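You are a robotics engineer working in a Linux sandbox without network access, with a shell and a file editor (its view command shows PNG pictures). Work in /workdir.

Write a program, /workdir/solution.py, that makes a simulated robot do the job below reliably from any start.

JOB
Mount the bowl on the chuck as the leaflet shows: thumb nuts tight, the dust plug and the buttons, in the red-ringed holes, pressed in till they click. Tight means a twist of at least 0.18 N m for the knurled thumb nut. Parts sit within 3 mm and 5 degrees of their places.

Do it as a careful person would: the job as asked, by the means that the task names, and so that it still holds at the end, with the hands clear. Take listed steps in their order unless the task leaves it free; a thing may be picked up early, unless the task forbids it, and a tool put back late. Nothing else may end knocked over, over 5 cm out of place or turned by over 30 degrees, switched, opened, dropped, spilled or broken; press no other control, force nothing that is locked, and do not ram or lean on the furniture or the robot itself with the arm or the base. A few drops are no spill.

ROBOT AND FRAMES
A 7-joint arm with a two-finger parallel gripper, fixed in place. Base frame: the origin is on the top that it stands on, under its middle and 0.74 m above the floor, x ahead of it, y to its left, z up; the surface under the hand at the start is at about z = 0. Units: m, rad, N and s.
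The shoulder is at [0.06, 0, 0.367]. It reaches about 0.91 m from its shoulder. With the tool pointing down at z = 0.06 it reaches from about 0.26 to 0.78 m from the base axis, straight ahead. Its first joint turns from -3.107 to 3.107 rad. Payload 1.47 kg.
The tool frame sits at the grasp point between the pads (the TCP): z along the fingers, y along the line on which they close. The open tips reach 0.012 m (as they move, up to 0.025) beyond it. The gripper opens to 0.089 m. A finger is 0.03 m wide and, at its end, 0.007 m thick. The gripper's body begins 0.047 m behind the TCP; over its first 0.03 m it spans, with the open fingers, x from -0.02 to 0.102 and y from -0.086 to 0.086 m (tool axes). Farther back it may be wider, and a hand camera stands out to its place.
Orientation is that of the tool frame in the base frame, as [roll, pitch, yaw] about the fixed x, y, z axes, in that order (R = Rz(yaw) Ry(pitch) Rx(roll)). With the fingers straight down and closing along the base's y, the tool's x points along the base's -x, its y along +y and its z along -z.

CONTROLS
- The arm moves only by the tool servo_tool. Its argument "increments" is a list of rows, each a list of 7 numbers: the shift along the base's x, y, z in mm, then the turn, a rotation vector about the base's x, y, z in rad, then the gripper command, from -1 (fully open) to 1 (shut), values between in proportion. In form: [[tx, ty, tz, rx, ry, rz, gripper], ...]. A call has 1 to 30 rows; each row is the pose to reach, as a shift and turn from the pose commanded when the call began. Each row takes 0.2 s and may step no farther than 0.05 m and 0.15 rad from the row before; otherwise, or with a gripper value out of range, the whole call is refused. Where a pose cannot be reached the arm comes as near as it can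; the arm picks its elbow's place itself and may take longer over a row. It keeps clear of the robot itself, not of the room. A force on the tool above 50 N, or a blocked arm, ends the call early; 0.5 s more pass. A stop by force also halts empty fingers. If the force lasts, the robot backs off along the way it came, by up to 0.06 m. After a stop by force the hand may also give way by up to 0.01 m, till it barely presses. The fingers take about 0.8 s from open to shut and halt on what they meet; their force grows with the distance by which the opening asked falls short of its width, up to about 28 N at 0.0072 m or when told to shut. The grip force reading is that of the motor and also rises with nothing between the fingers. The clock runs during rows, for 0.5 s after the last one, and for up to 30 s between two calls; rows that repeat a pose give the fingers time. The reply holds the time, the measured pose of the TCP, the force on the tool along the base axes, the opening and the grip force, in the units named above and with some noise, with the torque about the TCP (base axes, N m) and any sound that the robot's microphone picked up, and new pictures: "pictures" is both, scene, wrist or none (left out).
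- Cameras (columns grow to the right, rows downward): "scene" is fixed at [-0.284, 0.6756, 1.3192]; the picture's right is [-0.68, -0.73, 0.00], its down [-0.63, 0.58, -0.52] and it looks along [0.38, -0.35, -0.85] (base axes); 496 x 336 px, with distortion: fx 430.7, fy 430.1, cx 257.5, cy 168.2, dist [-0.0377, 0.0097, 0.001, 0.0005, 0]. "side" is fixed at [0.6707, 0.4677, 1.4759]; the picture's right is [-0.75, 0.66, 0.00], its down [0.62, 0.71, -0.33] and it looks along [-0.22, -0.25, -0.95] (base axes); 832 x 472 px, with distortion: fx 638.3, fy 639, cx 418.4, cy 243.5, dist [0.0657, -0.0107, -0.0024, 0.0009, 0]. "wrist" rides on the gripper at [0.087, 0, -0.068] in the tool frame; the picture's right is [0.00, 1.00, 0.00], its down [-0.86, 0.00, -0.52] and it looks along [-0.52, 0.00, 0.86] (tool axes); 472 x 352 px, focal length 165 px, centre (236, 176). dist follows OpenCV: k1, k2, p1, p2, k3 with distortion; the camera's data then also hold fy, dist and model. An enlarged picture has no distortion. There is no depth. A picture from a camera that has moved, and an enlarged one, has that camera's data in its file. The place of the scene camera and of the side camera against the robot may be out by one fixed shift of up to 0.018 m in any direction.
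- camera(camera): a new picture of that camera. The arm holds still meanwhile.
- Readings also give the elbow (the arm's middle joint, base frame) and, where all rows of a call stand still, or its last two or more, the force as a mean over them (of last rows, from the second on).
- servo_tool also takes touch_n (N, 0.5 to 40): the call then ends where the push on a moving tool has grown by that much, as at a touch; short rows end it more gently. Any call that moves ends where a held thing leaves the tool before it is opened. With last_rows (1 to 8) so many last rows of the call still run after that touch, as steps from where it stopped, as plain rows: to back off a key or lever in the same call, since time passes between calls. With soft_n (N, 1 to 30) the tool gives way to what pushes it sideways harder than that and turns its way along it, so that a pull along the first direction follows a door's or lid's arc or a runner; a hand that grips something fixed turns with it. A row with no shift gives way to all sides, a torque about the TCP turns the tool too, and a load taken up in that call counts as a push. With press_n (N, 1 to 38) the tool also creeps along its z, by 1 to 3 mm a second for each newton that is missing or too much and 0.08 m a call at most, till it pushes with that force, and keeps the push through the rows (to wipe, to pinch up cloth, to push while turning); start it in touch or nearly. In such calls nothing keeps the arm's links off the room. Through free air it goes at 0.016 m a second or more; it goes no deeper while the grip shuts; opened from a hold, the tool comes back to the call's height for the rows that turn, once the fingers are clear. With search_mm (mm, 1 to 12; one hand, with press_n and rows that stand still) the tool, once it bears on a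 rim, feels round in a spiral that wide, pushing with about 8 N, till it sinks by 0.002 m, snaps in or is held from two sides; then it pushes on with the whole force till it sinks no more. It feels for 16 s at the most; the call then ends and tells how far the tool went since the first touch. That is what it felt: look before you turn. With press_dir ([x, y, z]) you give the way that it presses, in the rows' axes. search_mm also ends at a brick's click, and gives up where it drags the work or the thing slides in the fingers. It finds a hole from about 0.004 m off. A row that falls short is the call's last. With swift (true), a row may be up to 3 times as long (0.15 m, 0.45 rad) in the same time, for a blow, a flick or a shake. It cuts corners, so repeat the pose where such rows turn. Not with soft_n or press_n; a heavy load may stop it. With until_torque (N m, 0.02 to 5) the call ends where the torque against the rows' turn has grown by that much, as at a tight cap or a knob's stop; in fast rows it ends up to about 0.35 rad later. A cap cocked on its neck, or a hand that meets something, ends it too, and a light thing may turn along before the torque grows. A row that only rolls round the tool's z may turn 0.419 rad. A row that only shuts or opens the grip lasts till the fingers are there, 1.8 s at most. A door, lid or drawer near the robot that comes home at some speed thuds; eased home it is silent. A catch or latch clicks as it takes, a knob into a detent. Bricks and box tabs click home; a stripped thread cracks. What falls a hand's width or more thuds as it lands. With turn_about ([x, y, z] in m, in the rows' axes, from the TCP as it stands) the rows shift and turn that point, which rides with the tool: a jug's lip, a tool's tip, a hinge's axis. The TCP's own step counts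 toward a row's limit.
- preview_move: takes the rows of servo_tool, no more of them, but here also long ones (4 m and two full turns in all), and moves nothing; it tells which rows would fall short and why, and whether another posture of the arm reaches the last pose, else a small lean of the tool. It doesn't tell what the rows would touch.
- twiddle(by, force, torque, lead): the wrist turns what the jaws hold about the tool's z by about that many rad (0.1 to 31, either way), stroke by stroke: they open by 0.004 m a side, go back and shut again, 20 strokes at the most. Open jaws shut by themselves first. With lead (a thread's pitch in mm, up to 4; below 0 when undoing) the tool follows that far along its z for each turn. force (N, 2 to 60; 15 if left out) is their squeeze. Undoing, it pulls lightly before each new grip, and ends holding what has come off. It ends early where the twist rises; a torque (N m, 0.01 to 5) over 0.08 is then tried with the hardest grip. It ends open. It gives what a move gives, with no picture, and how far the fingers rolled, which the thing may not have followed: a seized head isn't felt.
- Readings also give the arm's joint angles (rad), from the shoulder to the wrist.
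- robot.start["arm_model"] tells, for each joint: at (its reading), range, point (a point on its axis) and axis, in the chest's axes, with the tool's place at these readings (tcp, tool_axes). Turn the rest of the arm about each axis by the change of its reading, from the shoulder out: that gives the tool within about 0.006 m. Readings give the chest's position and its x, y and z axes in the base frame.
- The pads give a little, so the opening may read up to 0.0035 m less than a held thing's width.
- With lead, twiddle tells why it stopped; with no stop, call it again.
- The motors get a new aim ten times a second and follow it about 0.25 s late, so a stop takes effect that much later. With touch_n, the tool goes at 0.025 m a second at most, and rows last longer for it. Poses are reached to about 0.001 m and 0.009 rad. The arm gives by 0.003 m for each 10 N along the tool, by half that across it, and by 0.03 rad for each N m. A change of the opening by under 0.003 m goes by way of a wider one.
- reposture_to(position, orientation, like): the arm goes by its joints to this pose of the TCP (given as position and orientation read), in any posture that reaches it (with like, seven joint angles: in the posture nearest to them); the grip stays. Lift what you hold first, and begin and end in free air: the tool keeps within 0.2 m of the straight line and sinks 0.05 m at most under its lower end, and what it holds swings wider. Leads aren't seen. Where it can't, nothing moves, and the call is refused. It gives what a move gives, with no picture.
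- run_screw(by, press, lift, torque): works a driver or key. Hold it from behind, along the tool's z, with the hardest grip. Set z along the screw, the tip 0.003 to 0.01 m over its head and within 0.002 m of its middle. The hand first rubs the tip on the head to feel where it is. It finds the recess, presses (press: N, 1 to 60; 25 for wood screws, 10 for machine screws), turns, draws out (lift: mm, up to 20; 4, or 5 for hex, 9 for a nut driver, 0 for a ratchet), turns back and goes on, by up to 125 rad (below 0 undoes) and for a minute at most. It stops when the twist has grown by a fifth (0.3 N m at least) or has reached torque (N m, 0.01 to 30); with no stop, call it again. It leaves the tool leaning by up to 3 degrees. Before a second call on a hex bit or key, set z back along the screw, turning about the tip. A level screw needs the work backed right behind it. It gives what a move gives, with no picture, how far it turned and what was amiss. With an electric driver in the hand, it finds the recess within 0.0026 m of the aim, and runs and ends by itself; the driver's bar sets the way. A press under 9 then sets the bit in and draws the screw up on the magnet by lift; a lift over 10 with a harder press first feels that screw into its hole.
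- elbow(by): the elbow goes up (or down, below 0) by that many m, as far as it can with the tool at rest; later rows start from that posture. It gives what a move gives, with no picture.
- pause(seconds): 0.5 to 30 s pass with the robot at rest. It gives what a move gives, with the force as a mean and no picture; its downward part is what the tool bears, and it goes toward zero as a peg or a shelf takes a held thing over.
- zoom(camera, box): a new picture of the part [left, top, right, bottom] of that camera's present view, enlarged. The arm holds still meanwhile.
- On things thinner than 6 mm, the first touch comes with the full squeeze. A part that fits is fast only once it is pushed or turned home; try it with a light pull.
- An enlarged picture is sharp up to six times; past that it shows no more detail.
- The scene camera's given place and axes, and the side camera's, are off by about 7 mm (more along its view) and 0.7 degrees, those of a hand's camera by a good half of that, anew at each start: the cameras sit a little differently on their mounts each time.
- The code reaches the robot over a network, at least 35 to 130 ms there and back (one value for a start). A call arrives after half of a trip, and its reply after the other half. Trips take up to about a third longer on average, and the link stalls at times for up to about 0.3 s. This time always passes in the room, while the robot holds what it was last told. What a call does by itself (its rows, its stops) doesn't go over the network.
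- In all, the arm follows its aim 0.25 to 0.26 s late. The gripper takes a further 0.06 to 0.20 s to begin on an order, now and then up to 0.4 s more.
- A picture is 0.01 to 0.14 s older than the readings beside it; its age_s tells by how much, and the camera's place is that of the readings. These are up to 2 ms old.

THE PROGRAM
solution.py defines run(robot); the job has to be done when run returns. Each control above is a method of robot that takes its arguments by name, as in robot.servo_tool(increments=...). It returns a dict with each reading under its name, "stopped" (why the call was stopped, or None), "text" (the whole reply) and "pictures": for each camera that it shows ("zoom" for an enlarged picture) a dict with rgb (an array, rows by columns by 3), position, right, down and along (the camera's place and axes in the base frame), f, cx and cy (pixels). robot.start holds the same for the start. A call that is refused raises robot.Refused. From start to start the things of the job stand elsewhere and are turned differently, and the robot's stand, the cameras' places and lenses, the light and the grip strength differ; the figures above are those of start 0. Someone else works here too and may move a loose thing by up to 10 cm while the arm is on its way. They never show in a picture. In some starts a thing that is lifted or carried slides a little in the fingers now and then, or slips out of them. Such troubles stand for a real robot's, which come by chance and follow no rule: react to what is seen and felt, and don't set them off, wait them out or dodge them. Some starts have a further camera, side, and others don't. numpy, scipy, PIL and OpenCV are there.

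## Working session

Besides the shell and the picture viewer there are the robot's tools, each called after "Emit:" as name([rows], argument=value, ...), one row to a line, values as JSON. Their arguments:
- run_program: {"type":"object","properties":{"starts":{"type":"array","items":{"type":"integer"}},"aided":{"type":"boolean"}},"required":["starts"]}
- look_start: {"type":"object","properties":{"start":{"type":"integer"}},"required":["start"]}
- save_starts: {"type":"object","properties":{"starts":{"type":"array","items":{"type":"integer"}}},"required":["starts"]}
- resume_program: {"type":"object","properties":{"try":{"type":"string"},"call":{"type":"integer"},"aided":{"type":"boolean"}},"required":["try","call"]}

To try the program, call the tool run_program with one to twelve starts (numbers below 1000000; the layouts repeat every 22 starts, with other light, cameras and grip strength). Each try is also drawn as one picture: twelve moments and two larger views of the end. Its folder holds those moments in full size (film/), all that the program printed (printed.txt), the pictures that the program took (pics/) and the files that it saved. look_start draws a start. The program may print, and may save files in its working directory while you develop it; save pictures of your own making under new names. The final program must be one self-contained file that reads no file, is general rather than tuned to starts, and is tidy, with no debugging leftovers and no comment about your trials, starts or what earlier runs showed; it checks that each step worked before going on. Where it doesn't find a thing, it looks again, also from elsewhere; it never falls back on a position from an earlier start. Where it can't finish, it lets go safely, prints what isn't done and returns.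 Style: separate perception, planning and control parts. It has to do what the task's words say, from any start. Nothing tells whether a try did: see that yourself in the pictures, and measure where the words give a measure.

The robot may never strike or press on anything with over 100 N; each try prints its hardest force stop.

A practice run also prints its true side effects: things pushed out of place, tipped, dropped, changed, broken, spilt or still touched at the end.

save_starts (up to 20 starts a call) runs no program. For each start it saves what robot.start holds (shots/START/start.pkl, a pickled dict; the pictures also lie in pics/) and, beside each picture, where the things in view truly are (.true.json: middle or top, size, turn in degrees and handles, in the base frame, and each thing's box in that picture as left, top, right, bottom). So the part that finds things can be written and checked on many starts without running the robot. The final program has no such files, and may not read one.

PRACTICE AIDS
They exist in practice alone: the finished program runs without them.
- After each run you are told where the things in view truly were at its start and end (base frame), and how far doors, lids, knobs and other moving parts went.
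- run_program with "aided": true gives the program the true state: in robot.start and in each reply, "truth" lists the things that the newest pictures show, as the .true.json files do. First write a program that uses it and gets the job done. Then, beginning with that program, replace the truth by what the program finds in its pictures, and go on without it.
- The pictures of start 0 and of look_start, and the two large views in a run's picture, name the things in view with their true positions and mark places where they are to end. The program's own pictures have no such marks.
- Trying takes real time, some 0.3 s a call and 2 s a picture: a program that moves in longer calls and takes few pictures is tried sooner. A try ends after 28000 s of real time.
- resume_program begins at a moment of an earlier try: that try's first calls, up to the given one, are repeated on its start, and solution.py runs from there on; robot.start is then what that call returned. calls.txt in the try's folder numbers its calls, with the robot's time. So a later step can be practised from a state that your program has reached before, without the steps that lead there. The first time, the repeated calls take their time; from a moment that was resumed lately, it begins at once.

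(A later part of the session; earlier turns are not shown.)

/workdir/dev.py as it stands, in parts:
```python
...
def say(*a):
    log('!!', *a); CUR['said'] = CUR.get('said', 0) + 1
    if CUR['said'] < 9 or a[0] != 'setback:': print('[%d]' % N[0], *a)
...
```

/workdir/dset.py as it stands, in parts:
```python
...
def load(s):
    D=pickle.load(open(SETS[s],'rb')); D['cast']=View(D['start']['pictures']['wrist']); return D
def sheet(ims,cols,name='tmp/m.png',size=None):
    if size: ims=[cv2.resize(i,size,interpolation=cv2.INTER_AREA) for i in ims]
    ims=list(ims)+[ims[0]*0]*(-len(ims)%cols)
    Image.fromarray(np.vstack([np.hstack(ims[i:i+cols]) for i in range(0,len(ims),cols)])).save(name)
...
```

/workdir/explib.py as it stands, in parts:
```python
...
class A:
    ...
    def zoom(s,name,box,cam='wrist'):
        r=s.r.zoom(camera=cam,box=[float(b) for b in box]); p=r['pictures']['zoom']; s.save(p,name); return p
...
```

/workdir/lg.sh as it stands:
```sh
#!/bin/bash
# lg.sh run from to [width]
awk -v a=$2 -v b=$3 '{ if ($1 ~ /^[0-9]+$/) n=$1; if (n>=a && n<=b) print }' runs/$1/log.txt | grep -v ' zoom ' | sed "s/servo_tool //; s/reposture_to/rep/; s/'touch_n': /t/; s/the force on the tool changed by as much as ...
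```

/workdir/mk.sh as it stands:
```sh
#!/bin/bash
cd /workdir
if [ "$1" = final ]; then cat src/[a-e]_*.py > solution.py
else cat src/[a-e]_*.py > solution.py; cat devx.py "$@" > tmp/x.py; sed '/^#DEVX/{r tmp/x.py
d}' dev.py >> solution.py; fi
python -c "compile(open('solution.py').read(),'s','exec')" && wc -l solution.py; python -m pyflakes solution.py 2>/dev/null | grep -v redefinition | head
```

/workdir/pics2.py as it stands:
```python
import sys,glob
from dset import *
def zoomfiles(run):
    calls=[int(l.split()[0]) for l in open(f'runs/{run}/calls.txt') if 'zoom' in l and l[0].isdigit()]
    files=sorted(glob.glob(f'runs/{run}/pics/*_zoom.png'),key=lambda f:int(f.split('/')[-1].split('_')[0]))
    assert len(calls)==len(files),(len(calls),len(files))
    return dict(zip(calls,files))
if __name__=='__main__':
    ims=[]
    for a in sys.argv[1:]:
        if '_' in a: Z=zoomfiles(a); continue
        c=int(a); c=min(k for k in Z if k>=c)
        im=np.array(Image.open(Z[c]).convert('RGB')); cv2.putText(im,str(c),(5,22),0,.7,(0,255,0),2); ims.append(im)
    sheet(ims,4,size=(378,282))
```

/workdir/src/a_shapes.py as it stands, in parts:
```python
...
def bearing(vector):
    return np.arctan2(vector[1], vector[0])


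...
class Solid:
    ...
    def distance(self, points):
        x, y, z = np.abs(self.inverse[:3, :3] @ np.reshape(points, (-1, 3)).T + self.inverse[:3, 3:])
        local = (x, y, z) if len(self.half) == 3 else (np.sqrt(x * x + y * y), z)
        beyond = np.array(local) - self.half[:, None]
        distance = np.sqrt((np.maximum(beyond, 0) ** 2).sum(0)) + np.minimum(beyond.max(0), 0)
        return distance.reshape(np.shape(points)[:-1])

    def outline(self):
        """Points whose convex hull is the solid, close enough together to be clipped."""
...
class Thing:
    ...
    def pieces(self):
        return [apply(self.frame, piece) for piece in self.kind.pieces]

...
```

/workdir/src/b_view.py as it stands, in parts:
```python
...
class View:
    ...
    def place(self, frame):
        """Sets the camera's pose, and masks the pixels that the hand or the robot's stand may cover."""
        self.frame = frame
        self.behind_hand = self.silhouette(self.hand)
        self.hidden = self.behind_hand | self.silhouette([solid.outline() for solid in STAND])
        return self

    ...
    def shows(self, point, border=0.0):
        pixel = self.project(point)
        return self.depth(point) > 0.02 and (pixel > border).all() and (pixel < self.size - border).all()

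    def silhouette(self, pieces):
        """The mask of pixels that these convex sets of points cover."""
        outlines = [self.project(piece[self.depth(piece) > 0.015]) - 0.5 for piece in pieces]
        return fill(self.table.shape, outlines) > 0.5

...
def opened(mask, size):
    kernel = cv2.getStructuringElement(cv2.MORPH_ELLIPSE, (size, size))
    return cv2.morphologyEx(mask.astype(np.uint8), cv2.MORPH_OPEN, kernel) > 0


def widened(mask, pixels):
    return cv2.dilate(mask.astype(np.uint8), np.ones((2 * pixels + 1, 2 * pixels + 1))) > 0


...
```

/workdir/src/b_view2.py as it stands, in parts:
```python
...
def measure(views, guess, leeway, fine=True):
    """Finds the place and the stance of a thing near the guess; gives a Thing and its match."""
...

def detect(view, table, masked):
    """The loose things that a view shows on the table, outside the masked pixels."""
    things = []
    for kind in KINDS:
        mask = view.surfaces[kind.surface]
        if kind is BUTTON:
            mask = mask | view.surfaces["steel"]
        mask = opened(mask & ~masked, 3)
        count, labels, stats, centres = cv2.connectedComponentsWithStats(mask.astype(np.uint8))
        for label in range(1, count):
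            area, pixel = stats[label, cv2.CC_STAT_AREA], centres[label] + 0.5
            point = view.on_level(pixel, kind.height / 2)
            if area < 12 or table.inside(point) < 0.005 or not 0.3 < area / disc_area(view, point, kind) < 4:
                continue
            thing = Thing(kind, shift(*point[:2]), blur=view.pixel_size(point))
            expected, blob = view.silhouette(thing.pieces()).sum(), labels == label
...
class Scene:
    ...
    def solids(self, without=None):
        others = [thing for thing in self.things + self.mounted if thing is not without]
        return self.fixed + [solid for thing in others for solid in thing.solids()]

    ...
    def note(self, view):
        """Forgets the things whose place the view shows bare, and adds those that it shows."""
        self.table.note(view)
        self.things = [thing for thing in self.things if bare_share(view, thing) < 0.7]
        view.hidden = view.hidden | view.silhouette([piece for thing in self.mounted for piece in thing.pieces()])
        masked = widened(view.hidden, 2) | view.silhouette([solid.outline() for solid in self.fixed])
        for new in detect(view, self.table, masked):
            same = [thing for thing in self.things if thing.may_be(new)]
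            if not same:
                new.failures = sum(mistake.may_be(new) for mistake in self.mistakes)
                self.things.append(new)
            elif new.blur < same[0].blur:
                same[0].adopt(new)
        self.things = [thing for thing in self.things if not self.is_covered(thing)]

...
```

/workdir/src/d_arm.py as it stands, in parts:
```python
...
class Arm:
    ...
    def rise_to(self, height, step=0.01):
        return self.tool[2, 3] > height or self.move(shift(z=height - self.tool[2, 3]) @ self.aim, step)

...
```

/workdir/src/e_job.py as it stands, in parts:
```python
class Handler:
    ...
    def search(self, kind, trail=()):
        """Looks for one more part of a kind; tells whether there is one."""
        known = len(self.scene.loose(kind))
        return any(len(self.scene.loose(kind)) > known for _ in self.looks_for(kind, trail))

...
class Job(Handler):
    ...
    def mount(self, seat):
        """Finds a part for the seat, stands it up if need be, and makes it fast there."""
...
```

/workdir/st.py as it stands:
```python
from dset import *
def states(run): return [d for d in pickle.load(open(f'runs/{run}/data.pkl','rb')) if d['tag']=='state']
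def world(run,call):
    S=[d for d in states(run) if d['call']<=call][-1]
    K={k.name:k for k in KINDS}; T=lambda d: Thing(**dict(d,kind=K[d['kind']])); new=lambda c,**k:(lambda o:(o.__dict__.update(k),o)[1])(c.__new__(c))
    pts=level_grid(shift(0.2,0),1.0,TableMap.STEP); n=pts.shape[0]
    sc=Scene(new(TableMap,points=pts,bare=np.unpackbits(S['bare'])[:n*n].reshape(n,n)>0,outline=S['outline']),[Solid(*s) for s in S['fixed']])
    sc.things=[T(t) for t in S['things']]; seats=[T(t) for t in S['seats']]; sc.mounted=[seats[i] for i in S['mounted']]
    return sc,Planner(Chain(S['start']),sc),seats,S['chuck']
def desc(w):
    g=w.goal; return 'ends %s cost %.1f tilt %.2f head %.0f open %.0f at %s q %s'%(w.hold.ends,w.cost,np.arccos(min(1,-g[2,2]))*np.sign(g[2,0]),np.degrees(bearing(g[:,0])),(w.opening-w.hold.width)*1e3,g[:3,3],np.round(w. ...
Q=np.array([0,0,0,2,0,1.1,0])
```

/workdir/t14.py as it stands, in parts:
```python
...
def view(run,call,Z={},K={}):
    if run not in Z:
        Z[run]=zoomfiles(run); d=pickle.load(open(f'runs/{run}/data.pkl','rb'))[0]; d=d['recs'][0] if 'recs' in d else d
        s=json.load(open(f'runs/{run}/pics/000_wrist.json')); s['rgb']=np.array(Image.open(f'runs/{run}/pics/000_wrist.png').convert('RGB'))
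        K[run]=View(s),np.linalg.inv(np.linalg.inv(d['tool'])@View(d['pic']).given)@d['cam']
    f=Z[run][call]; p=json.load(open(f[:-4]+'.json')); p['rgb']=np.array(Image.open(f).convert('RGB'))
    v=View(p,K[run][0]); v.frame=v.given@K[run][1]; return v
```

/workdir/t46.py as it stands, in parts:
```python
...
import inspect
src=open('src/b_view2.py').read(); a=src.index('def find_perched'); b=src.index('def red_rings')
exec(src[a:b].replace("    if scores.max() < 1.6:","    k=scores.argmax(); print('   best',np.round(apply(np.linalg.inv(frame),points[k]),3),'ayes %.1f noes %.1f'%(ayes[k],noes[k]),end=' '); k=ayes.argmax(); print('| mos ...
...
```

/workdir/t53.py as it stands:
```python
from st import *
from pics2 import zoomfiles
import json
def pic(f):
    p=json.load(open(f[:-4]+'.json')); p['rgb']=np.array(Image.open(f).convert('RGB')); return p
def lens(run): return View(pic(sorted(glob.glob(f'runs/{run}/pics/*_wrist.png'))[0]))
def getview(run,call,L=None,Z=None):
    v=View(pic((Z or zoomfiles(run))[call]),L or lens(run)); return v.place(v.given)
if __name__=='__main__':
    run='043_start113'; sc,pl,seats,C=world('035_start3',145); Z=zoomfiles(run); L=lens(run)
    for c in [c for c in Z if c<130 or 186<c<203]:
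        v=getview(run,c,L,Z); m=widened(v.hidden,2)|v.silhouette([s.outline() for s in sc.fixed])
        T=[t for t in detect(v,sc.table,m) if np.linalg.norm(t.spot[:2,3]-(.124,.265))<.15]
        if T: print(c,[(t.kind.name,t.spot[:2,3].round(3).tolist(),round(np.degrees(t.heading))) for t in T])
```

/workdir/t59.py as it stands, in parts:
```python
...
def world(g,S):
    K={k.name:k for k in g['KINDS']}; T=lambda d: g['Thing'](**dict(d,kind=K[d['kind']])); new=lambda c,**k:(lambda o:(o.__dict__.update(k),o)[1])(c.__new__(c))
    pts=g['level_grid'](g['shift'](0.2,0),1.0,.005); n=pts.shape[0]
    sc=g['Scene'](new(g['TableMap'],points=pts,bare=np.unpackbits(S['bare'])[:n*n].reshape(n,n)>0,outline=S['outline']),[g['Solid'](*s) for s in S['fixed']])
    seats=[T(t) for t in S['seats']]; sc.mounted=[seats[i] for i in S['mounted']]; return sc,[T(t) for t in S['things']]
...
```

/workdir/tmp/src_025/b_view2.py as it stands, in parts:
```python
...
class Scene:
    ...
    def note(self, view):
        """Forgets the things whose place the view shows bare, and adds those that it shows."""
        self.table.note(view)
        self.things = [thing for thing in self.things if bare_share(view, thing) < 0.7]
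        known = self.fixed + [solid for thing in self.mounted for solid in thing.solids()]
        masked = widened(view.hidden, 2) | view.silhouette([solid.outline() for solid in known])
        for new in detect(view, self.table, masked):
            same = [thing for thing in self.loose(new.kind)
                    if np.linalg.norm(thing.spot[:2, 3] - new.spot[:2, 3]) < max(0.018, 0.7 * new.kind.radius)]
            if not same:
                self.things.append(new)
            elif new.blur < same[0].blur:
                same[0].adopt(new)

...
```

Emit:
resume_program(try="044_start209", call=238, aided=true)

```text
start 209: the program ran to its end; ended at 377 s after 2 calls; force stops 0; side effects: bj jaw3 is still touched; picture: runs/045_start209/film.png
truly, at the start (base frame, m): bowl jaw middle [0.006, 0.318, 0.005], turned 66.0 degrees; bowl jaw middle [-0.126, 0.41, 0.005], turned -135.0 degrees; bowl jaw middle [0.16, 0.414, 0.005], turned 146.0 degrees; bowl jaw middle [0.007, 0.573, 0.005], turned -44.0 degrees; upturned cherry bowl middle [0.649, 0.125, 0.035], turned -176.0 degrees; red dust plug middle [0.39, 0.262, 0.02], turned -75.0 degrees; knurled thumb nut middle [0.411, 0.184, 0.009], turned 51.0 degrees; rubber button middle [0.58, -0.243, 0.015], turned -146.0 degrees; rubber button middle [0.495, 0.176, 0.015], turned 113.0 degrees; knurled thumb nut middle [0.481, 0.291, 0.009], turned -15.0 degrees; rubber button middle [0.376, -0.202, 0.015], turned -136.0 degrees; rubber button middle [0.545, -0.175, 0.015], turned 51.0 degrees; knurled thumb nut middle [0.511, -0.002, 0.009], turned -94.0 degrees; rubber button middle [0.15, -0.052, 0.015], turned -52.0 degrees; rubber button middle [0.521, -0.268, 0.015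], turned -101.0 degrees; knurled thumb nut middle [0.618, -0.079, 0.009], turned -177.0 degrees
truly, at the end (base frame, m): bowl jaw middle [0.303, 0.261, 0.093], turned -45.0 degrees; bowl jaw middle [0.206, 0.261, 0.093], turned 45.0 degrees; bowl jaw middle [0.303, 0.163, 0.093], turned -136.0 degrees; bowl jaw middle [0.205, 0.164, 0.095], turned 134.0 degrees; upturned cherry bowl middle [0.649, 0.125, 0.035], turned -176.0 degrees; red dust plug middle [0.254, 0.212, 0.088], turned -60.0 degrees; knurled thumb nut middle [-0.28, 0.3, 0.009], turned 145.0 degrees; rubber button middle [0.58, -0.243, 0.015], turned -146.0 degrees; rubber button middle [0.495, 0.176, 0.015], turned 113.0 degrees; knurled thumb nut middle [0.481, 0.291, 0.009], turned -15.0 degrees; rubber button middle [0.376, -0.202, 0.015], turned -136.0 degrees; rubber button middle [0.545, -0.175, 0.015], turned 51.0 degrees; knurled thumb nut middle [0.511, -0.002, 0.009], turned -94.0 degrees; rubber button middle [0.15, -0.052, 0.015], turned -52.0 degrees; rubber button middle [0.521, -0.268, 0.015], turned -101.0 degrees; knurled thumb nut middle [0.618, -0.079, 0.009], turned -177.0 degrees
[('bowl jaw', [0.303, 0.261, 0.093], None, 0), ('bowl jaw', [0.206, 0.261, 0.093], None, 0), ('bowl jaw', [0.303, 0.163, 0.093], None, 0), ('bowl jaw', [0.205, 0.164, 0.095], None, 8)]
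```

```bash
cd /workdir && cat > solution.py <<'EOF'
import numpy as np
def run(robot):
    def show(tag,r):
        t=[(t['centre'],t.get('turned',t.get('yaw')),t.get('tilt')) for t in robot.camera(camera='wrist').get('truth',[]) if 'jaw' in t['name'] and t['centre'][0]<.25 and t['centre'][1]<.2]
        print(tag,r['position'],r['force'],r['stopped'] and r['stopped'][:40],t)
    show('begin',robot.pause(seconds=.5))
    show('x',robot.servo_tool(increments=[[.3*i,0,0,0,0,0,1] for i in range(1,20)],touch_n=12))
    show('down',robot.servo_tool(increments=[[0,0,-.4*i,0,0,0,1] for i in range(1,25)],touch_n=15))
    show('x',robot.servo_tool(increments=[[.3*i,0,0,0,0,0,1] for i in range(1,20)],touch_n=8))
    show('down',robot.servo_tool(increments=[[0,0,-.4*i,0,0,0,1] for i in range(1,25)],touch_n=8))
    show('open',robot.servo_tool(increments=[[0,0,0,0,0,0,-.03]]))
    show('up',robot.servo_tool(increments=[[0,0,8*i,0,0,0,-.03] for i in range(1,8)]))
EOF
```

```text
(no output)
```

Emit:
resume_program(try="044_start209", call=236, aided=true)

```text
start 209: the program ran to its end; ended at 388 s after 14 calls; force stops 0; side effects: bj jaw3 is still touched; picture: runs/046_start209/film.png
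truly, at the start (base frame, m): bowl jaw middle [0.006, 0.318, 0.005], turned 66.0 degrees; bowl jaw middle [-0.126, 0.41, 0.005], turned -135.0 degrees; bowl jaw middle [0.16, 0.414, 0.005], turned 146.0 degrees; bowl jaw middle [0.007, 0.573, 0.005], turned -44.0 degrees; upturned cherry bowl middle [0.649, 0.125, 0.035], turned -176.0 degrees; red dust plug middle [0.39, 0.262, 0.02], turned -75.0 degrees; knurled thumb nut middle [0.411, 0.184, 0.009], turned 51.0 degrees; rubber button middle [0.58, -0.243, 0.015], turned -146.0 degrees; rubber button middle [0.495, 0.176, 0.015], turned 113.0 degrees; knurled thumb nut middle [0.481, 0.291, 0.009], turned -15.0 degrees; rubber button middle [0.376, -0.202, 0.015], turned -136.0 degrees; rubber button middle [0.545, -0.175, 0.015], turned 51.0 degrees; knurled thumb nut middle [0.511, -0.002, 0.009], turned -94.0 degrees; rubber button middle [0.15, -0.052, 0.015], turned -52.0 degrees; rubber button middle [0.521, -0.268, 0.015], turned -101.0 degrees; knurled thumb nut middle [0.618, -0.079, 0.009], turned -177.0 degrees
truly, at the end (base frame, m): bowl jaw middle [0.303, 0.261, 0.093], turned -45.0 degrees; bowl jaw middle [0.206, 0.261, 0.093], turned 45.0 degrees; bowl jaw middle [0.303, 0.163, 0.093], turned -136.0 degrees; bowl jaw middle [0.205, 0.164, 0.095], turned 134.0 degrees; upturned cherry bowl middle [0.649, 0.125, 0.035], turned -176.0 degrees; red dust plug middle [0.254, 0.212, 0.088], turned -60.0 degrees; knurled thumb nut middle [-0.28, 0.3, 0.009], turned 145.0 degrees; rubber button middle [0.58, -0.243, 0.015], turned -146.0 degrees; rubber button middle [0.495, 0.176, 0.015], turned 113.0 degrees; knurled thumb nut middle [0.481, 0.291, 0.009], turned -15.0 degrees; rubber button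 middle [0.376, -0.202, 0.015], turned -136.0 degrees; rubber button middle [0.545, -0.175, 0.015], turned 51.0 degrees; knurled thumb nut middle [0.511, -0.002, 0.009], turned -94.0 degrees; rubber button middle [0.15, -0.052, 0.015], turned -52.0 degrees; rubber button middle [0.521, -0.268, 0.015], turned -101.0 degrees; knurled thumb nut middle [0.618, -0.079, 0.009], turned -177.0 degrees
begin [0.2275, 0.1832, 0.117] [1.1, 0.3, -2.3] None [([0.206, 0.163, 0.097], 135.0, 6)]
x [0.2277, 0.1833, 0.117] [-0.5, 1.0, -1.3] stopped in row 16: the force on the tool [([0.206, 0.163, 0.097], 135.0, 6)]
down [0.2276, 0.1835, 0.1167] [0.3, -0.2, -0.9] stopped in row 13: the force on the tool [([0.206, 0.163, 0.097], 135.0, 6)]
x [0.2277, 0.1834, 0.1167] [-0.6, 0.5, -0.8] stopped in row 10: the force on the tool [([0.206, 0.163, 0.097], 135.0, 6)]
down [0.2276, 0.1835, 0.1169] [-0.3, 0.3, -0.6] stopped in row 6: the force on the tool  [([0.206, 0.163, 0.097], 135.0, 6)]
open [0.2276, 0.1834, 0.1167] [0.0, -0.2, -0.1] None [([0.205, 0.164, 0.095], 134.0, 8)]
up [0.2277, 0.1828, 0.1739] [0.5, 0.0, -0.4] None [([0.205, 0.164, 0.095], 134.0, 8)]
```

```bash
cd /workdir && cat t47.py; python t47.py 044 2>&1 | tail -14
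```

```text
from st import *
for run in sys.argv[1:]:
    D=pickle.load(open(f'runs/{run}/data.pkl','rb')); S=[d for d in D if d['tag']=='state'][-1]; C=S['chuck']; seen={}
    for d in D:
        if d['tag'] in('seat','rings'):
            for t in d['truth'] or []:
                c=apply(np.linalg.inv(C),t['centre'])
                if np.hypot(*c[:2])<.11 and c[2]>.08: seen[(t['name'].split()[-1],round(np.degrees(bearing(c))/22.5) if np.hypot(*c[:2])>.02 else 0)]=(t['tilt'],c,d['call'])
    out=[]
    for (n,k),(tilt,c,call) in seen.items():
        r={'jaw':.069,'nut':.046,'button':.0895}.get(n,0); e=np.linalg.norm(c[:2]-polar(r,np.radians(22.5*k)))
        if tilt>1 or e>.0015: out.append('%s%d tilt %s off %.1f z %.1f @%d'%(n,k,tilt,e*1e3,c[2]*1e3,call))
    print(run,len(seen),out)
Traceback (most recent call last):
  File "/workdir/t47.py", line 3, in <module>
    D=pickle.load(open(f'runs/{run}/data.pkl','rb')); S=[d for d in D if d['tag']=='state'][-1]; C=S['chuck']; seen={}
                  ~~~~^^^^^^^^^^^^^^^^^^^^^^^^^^^^^
FileNotFoundError: [Errno 2] No such file or directory: 'runs/044/data.pkl'
```

```bash
cd /workdir && python t47.py $(ls runs | grep 044) 035_start33 035_start34; grep -n "twiddle\|top excess\|rings" runs/044_start209/log.txt | cut -c1-250 | head -60
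```

```text
044_start113 16 []
044_start117 17 []
044_start209 16 ['button-5 tilt 0 off 2.0 z 104.0 @819', 'button-3 tilt 1 off 1.9 z 104.0 @819']
044_start210 16 ['button1 tilt 0 off 1.6 z 104.0 @859', 'button-5 tilt 0 off 2.0 z 104.0 @859', 'button-3 tilt 0 off 1.9 z 104.0 @859']
044_start211 16 ['button-1 tilt 0 off 1.7 z 104.0 @912', 'button-7 tilt 0 off 2.5 z 104.0 @912']
044_start212 16 ['button-1 tilt 0 off 1.9 z 104.0 @713']
044_start213 16 ['button-1 tilt 0 off 1.6 z 104.0 @724', 'button1 tilt 0 off 2.1 z 104.0 @724']
044_start214 17 ['button-1 tilt 0 off 1.6 z 104.0 @691', 'button7 tilt 0 off 1.7 z 104.0 @691']
044_start215 16 ['button3 tilt 0 off 1.8 z 104.0 @701']
044_start216 16 ['button3 tilt 0 off 1.6 z 104.0 @682']
044_start217 16 ['button1 tilt 0 off 2.4 z 104.0 @864']
044_start218 16 []
035_start33 16 ['button1 tilt 2 off 1.1 z 104.0 @786', 'button-5 tilt 0 off 2.3 z 104.0 @786', 'button-3 tilt 2 off 2.1 z 104.0 @786']
035_start34 16 ['button-5 tilt 0 off 1.9 z 104.0 @693', 'button-3 tilt 1 off 1.8 z 104.0 @693']
140:   top excess 0.0 dust plug 32
180:   rings [array([-1.6, -0.7]), array([-0.5, -0.7])]
214:   rings [array([-0.8,  0.1]), array([-0.8,  0.2])]
250:   rings [array([-0.8,  0. ]), array([-1. ,  0.1])]
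288:   rings [array([-1.6, -0.5]), array([ 0.1, -0.7])]
315:261 469s twiddle {'by': 31, 'lead': 1.5, 'torque': 0.25} -> [0.287, 0.1801, 0.1338] F [0.06, -0.01, 0.08] M [-0.01, 0.01, 0.0] w 39.0 g0  {'fingers rolled': 17.802, 'strokes': 7}
318:263 530s twiddle {'by': 31, 'lead': 1.5, 'torque': 0.25} -> [0.2874, 0.1801, 0.1297] F [-0.15, -0.05, 0.14] M [0.01, -0.01, -0.03] w 39.0 g0  {'fingers rolled': 15.708, 'strokes': 6}
320:264 599s twiddle {'by': 31, 'lead': 0.1, 'torque': 0.25} -> [0.2869, 0.1801, 0.1277] F [-0.1, -0.22, 0.0] M [-0.03, 0.0, 0.02] w 39.2 g0  {'fingers rolled': 7.487, 'strokes': 8}
323:266 612s twiddle {'by': 31, 'lead': 0.1, 'torque': 0.22} -> [0.2869, 0.1801, 0.1305] F [-0.1, 0.21, -0.22] M [0.03, -0.05, 0.04] w 39.8 g0 the twist at the wrist rose to the torque asked for {'fingers rolled': 0.209, 'strokes': 2}
331:   top excess -0.2 thumb nut 3
359:295 714s twiddle {'by': 31, 'lead': 1.5, 'torque': 0.25} -> [0.287, 0.2449, 0.1349] F [0.0, -0.1, 0.22] M [-0.01, 0.02, 0.0] w 38.6 g0  {'fingers rolled': 18.85, 'strokes': 7}
362:297 775s twiddle {'by': 31, 'lead': 1.5, 'torque': 0.25} -> [0.2867, 0.2451, 0.1303] F [0.04, -0.07, 0.17] M [0.01, -0.02, 0.01] w 38.6 g0  {'fingers rolled': 15.708, 'strokes': 6}
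364:298 821s twiddle {'by': 31, 'lead': 0.1, 'torque': 0.25} -> [0.2873, 0.2451, 0.1291] F [0.04, 0.04, -0.06] M [0.01, 0.01, 0.01] w 38.6 g0 the twist at the wrist rose to the torque asked for {'fingers rolled': 3.822, 'strokes': 5}
372:   top excess 0.0 thumb nut 3
424:346 949s twiddle {'by': 31, 'lead': 1.5, 'torque': 0.25} -> [0.2217, 0.2451, 0.1336] F [0.03, -0.06, 0.21] M [-0.03, 0.0, 0.02] w 38.6 g0  {'fingers rolled': 19.722, 'strokes': 7}
427:348 1010s twiddle {'by': 31, 'lead': 1.5, 'torque': 0.25} -> [0.2218, 0.2452, 0.1293] F [-0.1, 0.01, -0.13] M [-0.01, 0.03, 0.0] w 38.6 g0  {'fingers rolled': 16.057, 'strokes': 6}
429:349 1045s twiddle {'by': 31, 'lead': 0.1, 'torque': 0.25} -> [0.2216, 0.2449, 0.1286] F [0.03, 0.01, -0.02] M [0.02, 0.05, -0.02] w 38.6 g0 the twist at the wrist rose to the torque asked for {'fingers rolled': 2.566, 'strokes': 4}
437:   top excess 0.2 thumb nut 3
565:462 1274s twiddle {'by': 31, 'lead': 1.5, 'torque': 0.25} -> [0.2221, 0.1797, 0.1325] F [0.2, 0.06, 0.05] M [-0.02, -0.01, 0.01] w 40.3 g0  {'fingers rolled': 18.151, 'strokes': 7}
567:463 1334s twiddle {'by': 31, 'lead': 1.5, 'torque': 0.25} -> [0.2221, 0.1801, 0.1286] F [0.2, -0.02, 0.01] M [0.01, 0.02, 0.03] w 39.9 g0  {'fingers rolled': 15.359, 'strokes': 6}
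570:465 1370s twiddle {'by': 31, 'lead': 0.1, 'torque': 0.25} -> [0.2228, 0.1797, 0.1296] F [0.16, 0.0, -0.12] M [0.01, -0.05, -0.02] w 39.9 g0 the twist at the wrist rose to the torque asked for {'fingers rolled': 4.381, 'strokes': 4}
578:   top excess 0.1 thumb nut 3
582:   rings [array([-1.4, -0.6]), array([-0.4, -0.5])]
585:   rings [array([-0.7,  0.2]), array([-0.7,  0.3])]
588:   rings [array([-0.6, -0. ]), array([-0.8,  0. ])]
591:   rings [array([-1.7, -1.3]), array([ 0.4, -1.2])]
628:   top excess -0.2 button 32
666:   top excess 0.1 button 32
748:   top excess -0.2 button 32
808:   top excess 0.2 button 32
848:   top excess 0.1 button 32
888:   top excess 0.1 button 32
928:   top excess -0.2 button 32
967:   top excess 0.1 button 32
```

```bash
cd /workdir && ./lg.sh 044_start210 250 300 | cut -c1-150; ./lg.sh 044_start117 232 248 | cut -c1-150; python - <<'EOF'
from st import *
for run in ('044_start210','044_start117'):
    for S in states(run)[:6]:
        print(run,S['call'],[(np.round(t['spot'][:2,3],2).tolist(),round(t['blur']*1e3,1)) for t in S['things'] if t['kind']=='jaw'])
    print([ (f[:3,3],np.degrees(bearing(f[:,0]))) for f,h in S['fixed'][:2]])
EOF
```

```text
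250 393s (30,[0.0,0.0,-29.1],1.0,{t3}) -> [0.2845,0.2424,0.1164] F [0.0,-0.2,-2.4] w 29.9 g28  
251 395s (5,[0.0,0.0,-4.9],1.0,{t3}) -> [0.2846,0.2424,0.1152] F [0.9,0.2,-0.8] w 29.9 g27 row 4: the force on the tool changed by as much as was aske
   insert jaw True calls 3 off [-0.   0.2  0.1]
252 396s (1,[0.0,0.0,0.0],-0.03) -> [0.2846,0.2424,0.1151] F [0.08,0.01,-0.58] w 45.7 g0  
253 398s (7,[0.0,0.0,53.2],-0.03) -> [0.2832,0.2429,0.168] F [0.1,-0.6,0.7] w 45.7 g0  
254 400s rep [ 0.7  -0.43 -0.    2.79 -0.    0.78 -0.55] -> [0.2875,0.1931,0.22] F [0.4,-0.1,0.5] w 45.7 g0  
255 402s (1,[0.0,0.0,0.0],-1.0) -> [0.2876,0.1933,0.2199] F [-0.11,0.12,-0.03] w 88.8 g0  
   rings [array([-0.5, 0.1]),array([-0.8, 0.4])]
== mount jaw
== inspect jaw upright [0.3114 0.5599]
257 405s rep [ 1.17  0.64 -0.    1.7  -0.    0.8  -2.6 ] -> [0.2916,0.5455,0.1414] F [0.7,0.0,0.1] w 88.8 g0  
260 408s rep [ 1.32  0.46 -0.2   2.35 -0.35 -0.12 -2.67] -> [0.2707,0.49,0.1166] F [-0.4,-0.4,-1.4] w 88.8 g0  
   measured upright 0.82 head -9 
== take jaw upright [0.3426 0.5216]
   no way
!! setback: the jaw cannot be reached jaw upright [0.3426 0.5216]
263 410s (2,[0.0,0.0,13.4],-1.0) -> [0.2707,0.4898,0.131] F [-0.4,0.1,-0.7] w 88.8 g0  
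== make_room 
   no way
== inspect jaw upright [0.3443 0.522 ]
264 412s rep [ 1.09  0.58 -0.    1.8  -0.    0.76 -2.68] -> [0.3244,0.5081,0.1409] F [-0.3,-0.1,-0.5] w 88.8 g0  
267 415s rep [ 1.14  0.43 -0.16  2.41 -0.54 -0.16 -2.62] -> [0.3028,0.4521,0.1166] F [0.3,0.2,-0.5] w 88.8 g0  
   measured upright 0.83 head -8 
== take jaw upright [0.3265 0.5372]
   no way
270 418s rep [ 1.14  0.45 -0.    1.85 -0.    0.83 -2.63] -> [0.2913,0.5074,0.1882] F [0.2,0.4,0.0] w 88.8 g0  
== inspect jaw upright [0.251  0.6164]
272 420s rep [ 1.29  0.74 -0.    1.52 -0.    0.88 -2.48] -> [0.2323,0.6017,0.1408] F [-0.6,0.4,0.2] w 88.8 g0  
275 424s rep [ 1.63  0.42 -0.32  2.24 -0.12  0.07 -2.71] -> [0.2108,0.5462,0.1598] F [-0.6,-0.3,-0.1] w 88.8 g0  
276 425s rep [ 1.6   0.54 -0.29  2.23 -0.1  -0.03 -2.7 ] -> [0.2102,0.5473,0.1162] F [0.5,-0.3,0.5] w 88.8 g0  
   measured upright 0.76 head -142 
== take jaw upright [0.2559 0.6316]
   no way
!! setback: the jaw cannot be reached jaw upright [0.2559 0.6316]
279 427s (2,[0.0,0.0,13.8],-1.0) -> [0.2112,0.5466,0.1304] F [-0.5,0.3,0.1] w 88.8 g0  
== make_room 
   no way
== inspect jaw upright [0.3576 0.509 ]
280 429s rep [ 1.06  0.57 -0.    1.83 -0.    0.75 -2.71] -> [0.3381,0.4949,0.1403] F [0.7,-0.4,-0.1] w 88.8 g0  
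283 432s rep [ 1.06  0.42 -0.14  2.41 -0.62 -0.17 -2.6 ] -> [0.317,0.4392,0.1174] F [0.4,-0.4,-0.2] w 88.8 g0  
   measured upright 0.78 head 98 
== take jaw upright [0.3303 0.5376]
   no way
286 436s rep [ 1.35  0.69 -0.    1.47 -0.    0.98 -2.42] -> [0.1962,0.6156,0.1879] F [0.3,0.1,-0.1] w 88.8 g0  
== inspect jaw upright [0.3291 0.5559]
   no way
!! setback: the jaw cannot be looked at jaw upright [0.3291 0.5559]
   no way
== inspect jaw upright [0.2766 0.5909]
288 438s rep [ 1.24  0.69 -0.    1.61 -0.    0.84 -2.53] -> [0.2563,0.5776,0.1415] F [-0.8,-0.4,0.4] w 88.8 g0  
291 442s rep [ 1.5   0.5  -0.25  2.29 -0.14 -0.08 -2.75] -> [0.2364,0.5208,0.1165] F [0.8,-0.4,0.1] w 88.8 g0  
   measured upright 0.79 head 96 
== take jaw upright [0.2374 0.6346]
   no way
!! setback: the jaw cannot be reached jaw upright [0.2374 0.6346]
294 444s (2,[0.0,0.0,13.5],-1.0) -> [0.2367,0.5209,0.1303] F [-0.3,0.5,0.4] w 88.8 g0  
== make_room 
   no way
== inspect jaw upright [0.2458 0.6458]
   no way
295 447s rep [ 1.35  0.66  0.    1.52 -0.    0.96 -2.42] -> [0.1991,0.6068,0.1874] F [0.1,-0.7,-0.1] w 88.8 g0  
== inspect jaw upright [-0.1529  0.2455]
297 450s rep [ 1.71  0.53  0.27  2.03  0.21  1.23 -2.75] -> [-0.1443,0.3158,0.1248] F [-0.7,-0.2,0.4] w 88.8 g0  
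300 452s rep [ 1.64  0.46  0.35  2.02  0.19  1.31 -2.72] -> [-0.1436,0.3157,0.1598] F [0.0,-0.1,-0.5] w 88.8 g0  
234 342s (6,[0.0,0.0,-27.5],1.0,{t4}) -> [0.3722,0.0699,0.1461] F [-0.3,-0.7,-1.4] w 29.9 g28  
235 348s (30,[0.0,0.0,-29.1],1.0,{t3}) -> [0.3723,0.0697,0.1219] F [-0.1,-0.3,-2.3] w 29.9 g28 row 28: the force on the tool changed by as much as was
236 354s (5,[0.0,0.0,0.0],1.0,{'press_n': 12,'search_mm': 4}) -> [0.3718,0.0693,0.1154] F [-1.29,0.11,5.63] w 29.9 g28 row 5: it sank and bears again,
   insert jaw True calls 3 off [-0.5 -0.7  0. ]
237 355s (1,[0.0,0.0,0.0],-0.03) -> [0.3721,0.0693,0.1154] F [0.01,-0.14,-0.1] w 45.7 g0  
238 357s (7,[0.0,0.0,52.9],-0.03) -> [0.3731,0.0693,0.1689] F [-0.2,-0.2,0.1] w 45.7 g0  
239 359s rep [ 0.35 -0.43 -0.    2.79 -0.    0.78  0.77] -> [0.3385,0.1033,0.2202] F [-0.4,0.1,-0.3] w 45.7 g0  
240 360s (1,[0.0,0.0,0.0],-1.0) -> [0.3386,0.1029,0.2199] F [-0.01,-0.03,0.02] w 88.9 g0  
   rings [array([-0.2,-0.3]),array([-0. ,-0.8])]
== mount jaw
== inspect jaw upright [0.592  0.3492]
   no way
!! setback: the jaw cannot be looked at jaw upright [0.592  0.3492]
   no way
== inspect jaw upright [0.1578 0.4981]
242 363s rep [ 1.32  0.14 -0.    2.38 -0.    0.62 -0.35] -> [0.1662,0.4185,0.169] F [0.4,-0.7,0.6] w 88.9 g0  
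245 366s rep [ 1.42  0.38 -0.    2.13 -0.    0.63 -1.93] -> [0.1343,0.4936,0.1411] F [-0.5,0.6,-0.3] w 88.9 g0  
   measured upright 0.92 head -112 true tilt 0 err [0.2 0.7 0. ]
== take jaw upright [0.1582 0.4977]
248 369s (1,[0.0,0.0,0.0],-0.03) -> [0.1341,0.4931,0.141] F [0.18,0.22,0.26] w 46.0 g0  
044_start210 171 [([0.07, 0.28], np.float64(0.6)), ([0.33, 0.54], np.float64(1.3)), ([0.2, 0.46], np.float64(1.2)), ([0.08, 0.61], np.float64(1.3)), ([-0.15, 0.25], np.float64(1.5))]
044_start210 200 [([0.07, 0.28], np.float64(0.6)), ([0.33, 0.54], np.float64(1.3)), ([0.2, 0.46], np.float64(1.2)), ([0.08, 0.61], np.float64(1.3)), ([-0.15, 0.25], np.float64(1.5))]
044_start210 229 [([0.33, 0.54], np.float64(1.3)), ([0.2, 0.46], np.float64(1.2)), ([0.08, 0.61], np.float64(1.3)), ([-0.15, 0.25], np.float64(1.0))]
044_start210 256 [([0.31, 0.56], np.float64(1.0)), ([0.08, 0.61], np.float64(1.3)), ([-0.15, 0.25], np.float64(1.0))]
044_start210 331 [([0.36, 0.52], np.float64(0.9)), ([0.07, 0.61], np.float64(0.6)), ([0.35, 0.51], np.float64(0.8)), ([0.25, 0.65], np.float64(1.0)), ([0.36, 0.52], np.float64(0.9)), ([0.24, 0.63], np.float64(0.6))]
044_start210 358 [([0.36, 0.52], np.float64(0.9)), ([0.35, 0.51], np.float64(0.8)), ([0.25, 0.65], np.float64(1.0)), ([0.36, 0.52], np.float64(0.9)), ([0.24, 0.63], np.float64(0.6))]
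[(array([0.3236, 0.6759, 0.1207]), np.float64(43.99999999999999)), (array([0.3637, 0.7146, 0.085 ]), np.float64(43.99999999999999))]
044_start117 119 [([0.59, 0.35], np.float64(1.2)), ([0.36, 0.36], np.float64(0.8)), ([0.46, 0.56], np.float64(1.5)), ([0.18, 0.31], np.float64(1.2)), ([0.16, 0.5], np.float64(1.2))]
044_start117 182 [([0.59, 0.35], np.float64(1.2)), ([0.36, 0.36], np.float64(0.8)), ([0.46, 0.56], np.float64(1.5)), ([0.18, 0.31], np.float64(1.2)), ([0.16, 0.5], np.float64(1.2))]
044_start117 214 [([0.59, 0.35], np.float64(1.2)), ([0.36, 0.36], np.float64(0.8)), ([0.46, 0.56], np.float64(1.5)), ([0.16, 0.5], np.float64(1.2))]
044_start117 241 [([0.59, 0.35], np.float64(1.2)), ([0.46, 0.56], np.float64(1.5)), ([0.16, 0.5], np.float64(1.2))]
044_start117 271 [([0.59, 0.35], np.float64(1.2)), ([0.46, 0.56], np.float64(1.5))]
044_start117 301 [([0.59, 0.35], np.float64(1.2))]
[(array([0.6692, 0.295 , 0.1207]), np.float64(0.0)), (array([0.725, 0.295, 0.085]), np.float64(0.0))]
```

```bash
cd /workdir && cat > t61.py <<'EOF'
from t53 import *
ims=[]
for run in sys.argv[1:]:
    S=states(run)[0]; Z=zoomfiles(run); L=lens(run); sc,pl,seats,C=world(run,S['call']); real=[t for t in world(run,S['call'])[0].things]
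    for c in Z:
        if c>62: break
        v=getview(run,c,L,Z); v.place(v.given@S['seat']); sc.things=[]; sc.note(v)
        for t in sc.things:
            d=min(s.distance(t.middle+.01*UP) for s in sc.fixed[:2])
            if t.kind is JAW and d<.03:
                print(run,c,t.middle,d,measure([v],t,.01,False)[1]); im=v.rgb.copy()
                for k,col in((v.silhouette([s.outline() for s in sc.fixed]),(0,0,255)),(v.silhouette(t.pieces()),(0,255,0))):
                    im[k&~cv2.erode(k.astype(np.uint8),np.ones((3,3))).astype(bool)]=col
                ims.append(im)
if ims: sheet(ims[:6],2)
EOF
python t61.py 044_start210 044_start117
```

```text
044_start210 18 [0.3273 0.5455 0.005 ] -0.010402357226477726 0.7314153
044_start117 21 [0.6044 0.3614 0.005 ] -0.029971800130310172 0.8286468
```

View /workdir/tmp/m.png

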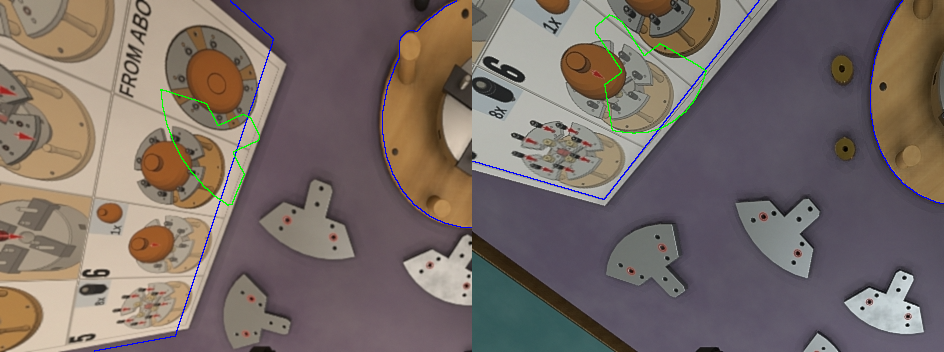

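```bash
cd /workdir && python - <<'EOF'
p='src/b_view2.py'; s=open(p).read()
s=s.replace('''        view.hidden = view.hidden | view.silhouette([piece for thing in self.mounted for piece in thing.pieces()])
        masked = widened(view.hidden, 2) | view.silhouette([solid.outline() for solid in self.fixed])
        for new in detect(view, self.table, masked):
''','''        known = self.fixed + [solid for thing in self.mounted for solid in thing.solids()]
        view.hidden = widened(view.hidden, 2) | view.silhouette([solid.outline() for solid in known])
        for new in detect(view, self.table):
''')
s=s.replace('''def detect(view, table, masked):
    """The loose things that a view shows on the table, outside the masked pixels."""''','''def detect(view, table):
    """The loose things that a view shows on the table."""''')
s=s.replace("mask = opened(mask & ~masked, 3)","mask = opened(mask & ~view.hidden, 3)")
s=s.replace('''        """Forgets the things whose place the view shows bare, and adds those that it shows."""''','''        """Forgets the things whose place the view shows bare, and adds those that it shows beside the fixed ones."""''')
open(p,'w').write(s)
EOF
cat > t62.py <<'EOF'
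# replay of the survey's notes, old against new; compares with the truth
import sys,glob,pickle,json,re,numpy as np
from PIL import Image
from pics2 import zoomfiles
def mod(d):
    g={}; exec(''.join(open(f).read() for f in sorted(glob.glob(d+'/[abc]_*.py'))),g); return g
A,B=mod('src_bak4'),mod('src')
def pic(f):
    p=json.load(open(f[:-4]+'.json')); p['rgb']=np.array(Image.open(f).convert('RGB')); return p
def world(g,S):
    new=lambda c,**k:(lambda o:(o.__dict__.update(k),o)[1])(c.__new__(c))
    pts=g['level_grid'](g['shift'](0.2,0),1.0,.005); n=pts.shape[0]
    return g['Scene'](new(g['TableMap'],points=pts,bare=np.unpackbits(S['bare'])[:n*n].reshape(n,n)>0,outline=S['outline']),[g['Solid'](*s) for s in S['fixed']])
for run in sys.argv[1:]:
    S=[d for d in pickle.load(open(f'runs/{run}/data.pkl','rb')) if d['tag']=='state'][0]; Z=zoomfiles(run); out={}
    first=int(re.search(r'(\d+) zoom[^\n]*\n(?:[^\n]*\n){0,3}?== (inspect|mount)',open(f'runs/{run}/log.txt').read())[1])
    for name,g in (('old',A),('new',B)):
        L=g['View'](pic(sorted(glob.glob(f'runs/{run}/pics/*_wrist.png'))[0])); sc=world(g,S)
        for c in Z:
            if c>first: break
            v=g['View'](pic(Z[c]),L); v.hand=[g['apply'](v.given@np.linalg.inv(S['mount']),p) for p in g['hand_pieces'](.0889)]; v.place(v.given@S['seat']); sc.note(v)
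        out[name]=sc.things
    only=lambda X,Y:[(t.kind.name,t.spot[:2,3].round(2).tolist()) for t in X if not any(u.kind.name==t.kind.name and np.linalg.norm(u.middle-t.middle)<.008 for u in Y)]
    print(run,first,[sum(t.kind is k for t in out['new']) for k in B['KINDS']],'old only',only(out['old'],out['new']),'new only',only(out['new'],out['old']),flush=True)
EOF
awk 'length>120' src/*.py; (python t62.py $(ls runs | grep 044) > tmp/a.txt &  python t62.py $(ls runs | grep 042) > tmp/b.txt; wait); cat tmp/a.txt tmp/b.txt
```

```text
044_start113 38 [1, 4, 4, 8, 1, 1] old only [('thumb nut', [0.11, 0.32])] new only []
044_start117 38 [1, 4, 4, 8, 1, 1] old only [] new only []
044_start209 43 [1, 4, 4, 8, 1, 1] old only [] new only []
044_start210 39 [1, 4, 4, 8, 1, 1] old only [('jaw', [0.33, 0.55])] new only []
044_start211 47 [1, 4, 4, 8, 1, 1] old only [] new only []
044_start212 26 [1, 4, 4, 8, 1, 1] old only [('thumb nut', [0.25, 0.11])] new only []
044_start213 46 [1, 4, 4, 8, 1, 1] old only [] new only []
044_start214 48 [1, 4, 4, 8, 1, 1] old only [('thumb nut', [0.29, 0.2]), ('thumb nut', [0.22, 0.23]), ('thumb nut', [0.12, 0.39])] new only []
044_start215 39 [1, 4, 4, 8, 1, 1] old only [] new only []
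044_start216 49 [1, 4, 4, 8, 1, 1] old only [] new only []
044_start217 48 [1, 4, 4, 8, 1, 1] old only [] new only []
044_start218 50 [1, 4, 4, 8, 1, 1] old only [] new only []
042_start45 39 [1, 4, 4, 8, 1, 1] old only [] new only []
042_start46 43 [1, 4, 4, 8, 1, 1] old only [('thumb nut', [0.21, 0.14])] new only []
042_start48 39 [1, 4, 4, 8, 1, 1] old only [('thumb nut', [0.22, 0.17])] new only []
042_start49 38 [1, 4, 4, 8, 1, 1] old only [] new only []
042_start50 38 [1, 4, 4, 8, 1, 1] old only [] new only []
042_start51 38 [1, 4, 4, 8, 1, 1] old only [] new only []
042_start52 50 [1, 4, 4, 8, 1, 1] old only [] new only []
042_start54 34 [1, 4, 4, 8, 1, 1] old only [('thumb nut', [-0.19, 0.16])] new only []
042_start60 48 [1, 4, 4, 8, 1, 1] old only [] new only []
042_start61 48 [2, 4, 4, 8, 1, 1] old only [] new only []
042_start62 51 [1, 4, 4, 8, 1, 1] old only [('thumb nut', [0.35, 0.11])] new only []
042_start63 47 [1, 4, 4, 8, 1, 1] old only [] new only []
```

```bash
cd /workdir && cat state.py devr.py; python - <<'EOF'
from st import *
for run in ('044_start113','044_start117'):
    print(run,[(S['call'],len(S['mounted'])) for S in states(run)])
EOF
sed -n '240,252p' runs/043_start113/calls.txt; sed -n '600,625p' runs/043_start117/calls.txt; cat runs/043_start117/printed.txt | tail -3
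```

```text
"""state.py run call -> tmp/state.py holding the last dumped state at or before the call"""
import sys,pickle,zlib,base64
D=[d for d in pickle.load(open(f'runs/{sys.argv[1]}/data.pkl','rb')) if d['tag']=='state']
print([ (d['call'],len(d['mounted'])) for d in D])
d=[d for d in D if d['call']<=int(sys.argv[2])][-1]; print('using',d['call'])
open('tmp/state.py','w').write("import zlib, base64\nSTATE = pickle.loads(zlib.decompress(base64.b64decode('%s')))\n"%base64.b64encode(zlib.compress(pickle.dumps(d))).decode())
def run_(robot):
    r = robot
    print(r.start['position'], r.start['joint angles'])
    for k in range(3):
        x = r.servo_tool(increments=[[-0.81 * i, .46 * i, -.36 * i, 0, 0, 0, .22] for i in range(1, 8)], touch_n=4)
        print(x['position'], x['force'], x['moment'], x['joint angles'], x['stopped'])
        if x['stopped']: break
    x = r.servo_tool(increments=[[-0.81 * 1.5, .46 * 1.5, -.36 * 1.5, 0, 0, 0, .22]] * 4, pictures='both'); print(x['text'])
    r.zoom(camera='wrist', box=[150, 100, 320, 230])
    try: r.camera(camera='side')
    except Exception as e: print(e)
044_start113 [(53, 0), (81, 1), (109, 2), (136, 3), (163, 4), (191, 5), (222, 6), (254, 7), (287, 8), (328, 9), (360, 10), (391, 11), (423, 12), (457, 13), (490, 14), (522, 15), (554, 16), (584, 17)]
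044_start117 [(119, 0), (182, 1), (214, 2), (241, 3), (271, 4), (301, 5), (334, 6), (366, 7), (399, 8), (439, 9), (471, 10), (502, 11), (533, 12), (563, 13), (595, 14), (626, 15), (662, 16), (697, 17)]
240 382.1 s preview_move
241 385.1 s servo_tool
242 387.3 s servo_tool
243 390.8 s servo_tool
244 393.0 s servo_tool
245 395.1 s servo_tool
246 397.1 s reposture_to
247 398.6 s reposture_to
248 400.4 s servo_tool
249 400.6 s zoom
250 402.1 s reposture_to
251 402.2 s zoom
252 402.5 s zoom
600 1596.9 s servo_tool
601 1598.1 s reposture_to
602 1598.2 s preview_move
603 1598.3 s zoom
604 1601.2 s servo_tool
605 1603.5 s servo_tool
606 1605.0 s servo_tool
607 1607.3 s servo_tool
608 1609.2 s servo_tool
609 1610.8 s reposture_to
610 1613.7 s reposture_to
611 1616.6 s reposture_to
612 1618.2 s servo_tool
613 1618.3 s zoom
614 1621.2 s reposture_to
615 1621.3 s zoom
616 1621.5 s zoom
617 1623.8 s reposture_to
618 1623.9 s zoom
619 1624.1 s zoom
620 1628.5 s servo_tool
621 1629.4 s reposture_to
622 1632.5 s reposture_to
623 1632.6 s preview_move
624 1632.7 s zoom
625 1635.2 s servo_tool
Stuck: a button could not be mounted. Not mounted: button (1), bowl (1).
```

```bash
cd /workdir && python state.py 044_start113 163 >/dev/null && sed 's/^STATE =/STATE_A =/' tmp/state.py > tmp/sa.py && python state.py 044_start117 662 >/dev/null && sed 's/^STATE =/STATE_B =/' tmp/state.py > tmp/sb.py && cat > devres.py <<'EOF'
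STATE = True
_restore = restore
def restore(spy, S):
    return _restore(spy, STATE_A if spy.r.start['clock'] < 1000 else STATE_B)
_fp = find_perched
def find_perched(views, kind, scene, frame, reach, without=None):
    f = _fp(views, kind, scene, frame, reach, without)
    say('perched', kind.name, len(views), f and f.middle); return f
def main(job):
    n = len(job.scene.mounted); kind = job.seats[n].kind
    job.scene.things = [t for t in job.scene.things if t.kind is not kind]
    job.arm.asked_opening = job.arm.opening; job.arm.rise_to(.2)
    job.mount(job.seats[n])
EOF
./mk.sh tmp/sa.py tmp/sb.py devres.py
```

```text
2305 solution.py
```

Emit:
resume_program(try="043_start113", call=248, aided=true)

```text
start 113: the program ran to its end; ended at 795 s after 284 calls; force stops 0; side effects: none; picture: runs/047_start113/film.png
truly, at the start (base frame, m): bowl jaw middle [0.124, 0.265, 0.005], turned -33.0 degrees; bowl jaw middle [0.157, 0.489, 0.005], turned -171.0 degrees; bowl jaw middle [0.395, 0.338, 0.005], turned 30.0 degrees; bowl jaw middle [0.462, 0.566, 0.005], turned 128.0 degrees; upturned cherry bowl middle [0.535, -0.318, 0.035], turned -5.0 degrees; red dust plug middle [0.402, -0.126, 0.02], turned 25.0 degrees; knurled thumb nut middle [0.349, -0.272, 0.009], turned 42.0 degrees; rubber button middle [0.334, -0.357, 0.015], turned -179.0 degrees; rubber button middle [0.123, -0.207, 0.015], turned 110.0 degrees; knurled thumb nut middle [0.536, -0.013, 0.009], turned -108.0 degrees; rubber button middle [0.294, -0.417, 0.015], turned 134.0 degrees; rubber button middle [0.493, -0.145, 0.015], turned 124.0 degrees; knurled thumb nut middle [0.411, -0.268, 0.009], turned -133.0 degrees; rubber button middle [0.072,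 -0.336, 0.015], turned 165.0 degrees; rubber button middle [0.486, 0.06, 0.015], turned 127.0 degrees; knurled thumb nut middle [0.614, -0.157, 0.009], turned 139.0 degrees
truly, at the end (base frame, m): bowl jaw middle [0.158, 0.14, 0.005], turned -2.0 degrees; bowl jaw middle [0.33, 0.139, 0.093], turned 0.0 degrees; bowl jaw middle [0.399, 0.069, 0.093], turned -91.0 degrees; bowl jaw middle [0.261, 0.07, 0.093], turned 90.0 degrees; upturned cherry bowl middle [0.535, -0.318, 0.035], turned -5.0 degrees; red dust plug middle [0.33, 0.07, 0.088], turned 85.0 degrees; knurled thumb nut middle [0.349, -0.272, 0.009], turned 42.0 degrees; rubber button middle [0.334, -0.357, 0.015], turned -179.0 degrees; rubber button middle [0.123, -0.207, 0.015], turned 110.0 degrees; knurled thumb nut middle [0.536, -0.013, 0.009], turned -108.0 degrees; rubber button middle [0.294, -0.417, 0.015], turned 134.0 degrees; rubber button middle [0.493, -0.145, 0.015], turned 124.0 degrees; knurled thumb nut middle [0.411, -0.268, 0.009], turned -133.0 degrees; rubber button middle [0.072, -0.336, 0.015], turned 165.0 degrees; rubber button middle [0.486, 0.06, 0.015], turned 127.0 degrees; knurled thumb nut middle [0.614, -0.157, 0.009], turned 139.0 degrees
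[54] setback: the jaw cannot be reached jaw upright [0.1416 0.175 ]
[76] setback: the jaw cannot be reached jaw upright [0.1491 0.1582]
[96] setback: the jaw cannot be reached jaw upright [0.1589 0.1397]
[104] setback: the jaw cannot be reached jaw upright [0.1583 0.1399]
[112] setback: the jaw cannot be reached jaw upright [0.1584 0.1398]
[120] setback: the jaw cannot be reached jaw upright [0.1587 0.1399]
[128] setback: the jaw cannot be reached jaw upright [0.1584 0.1397]
[136] setback: the jaw cannot be reached jaw upright [0.1582 0.1397]
[279] STUCK a jaw could not be mounted ['jaw (1)', 'thumb nut (4)', 'button (8)', 'bowl (1)']
calls 280 real 435s cpu 69s
```

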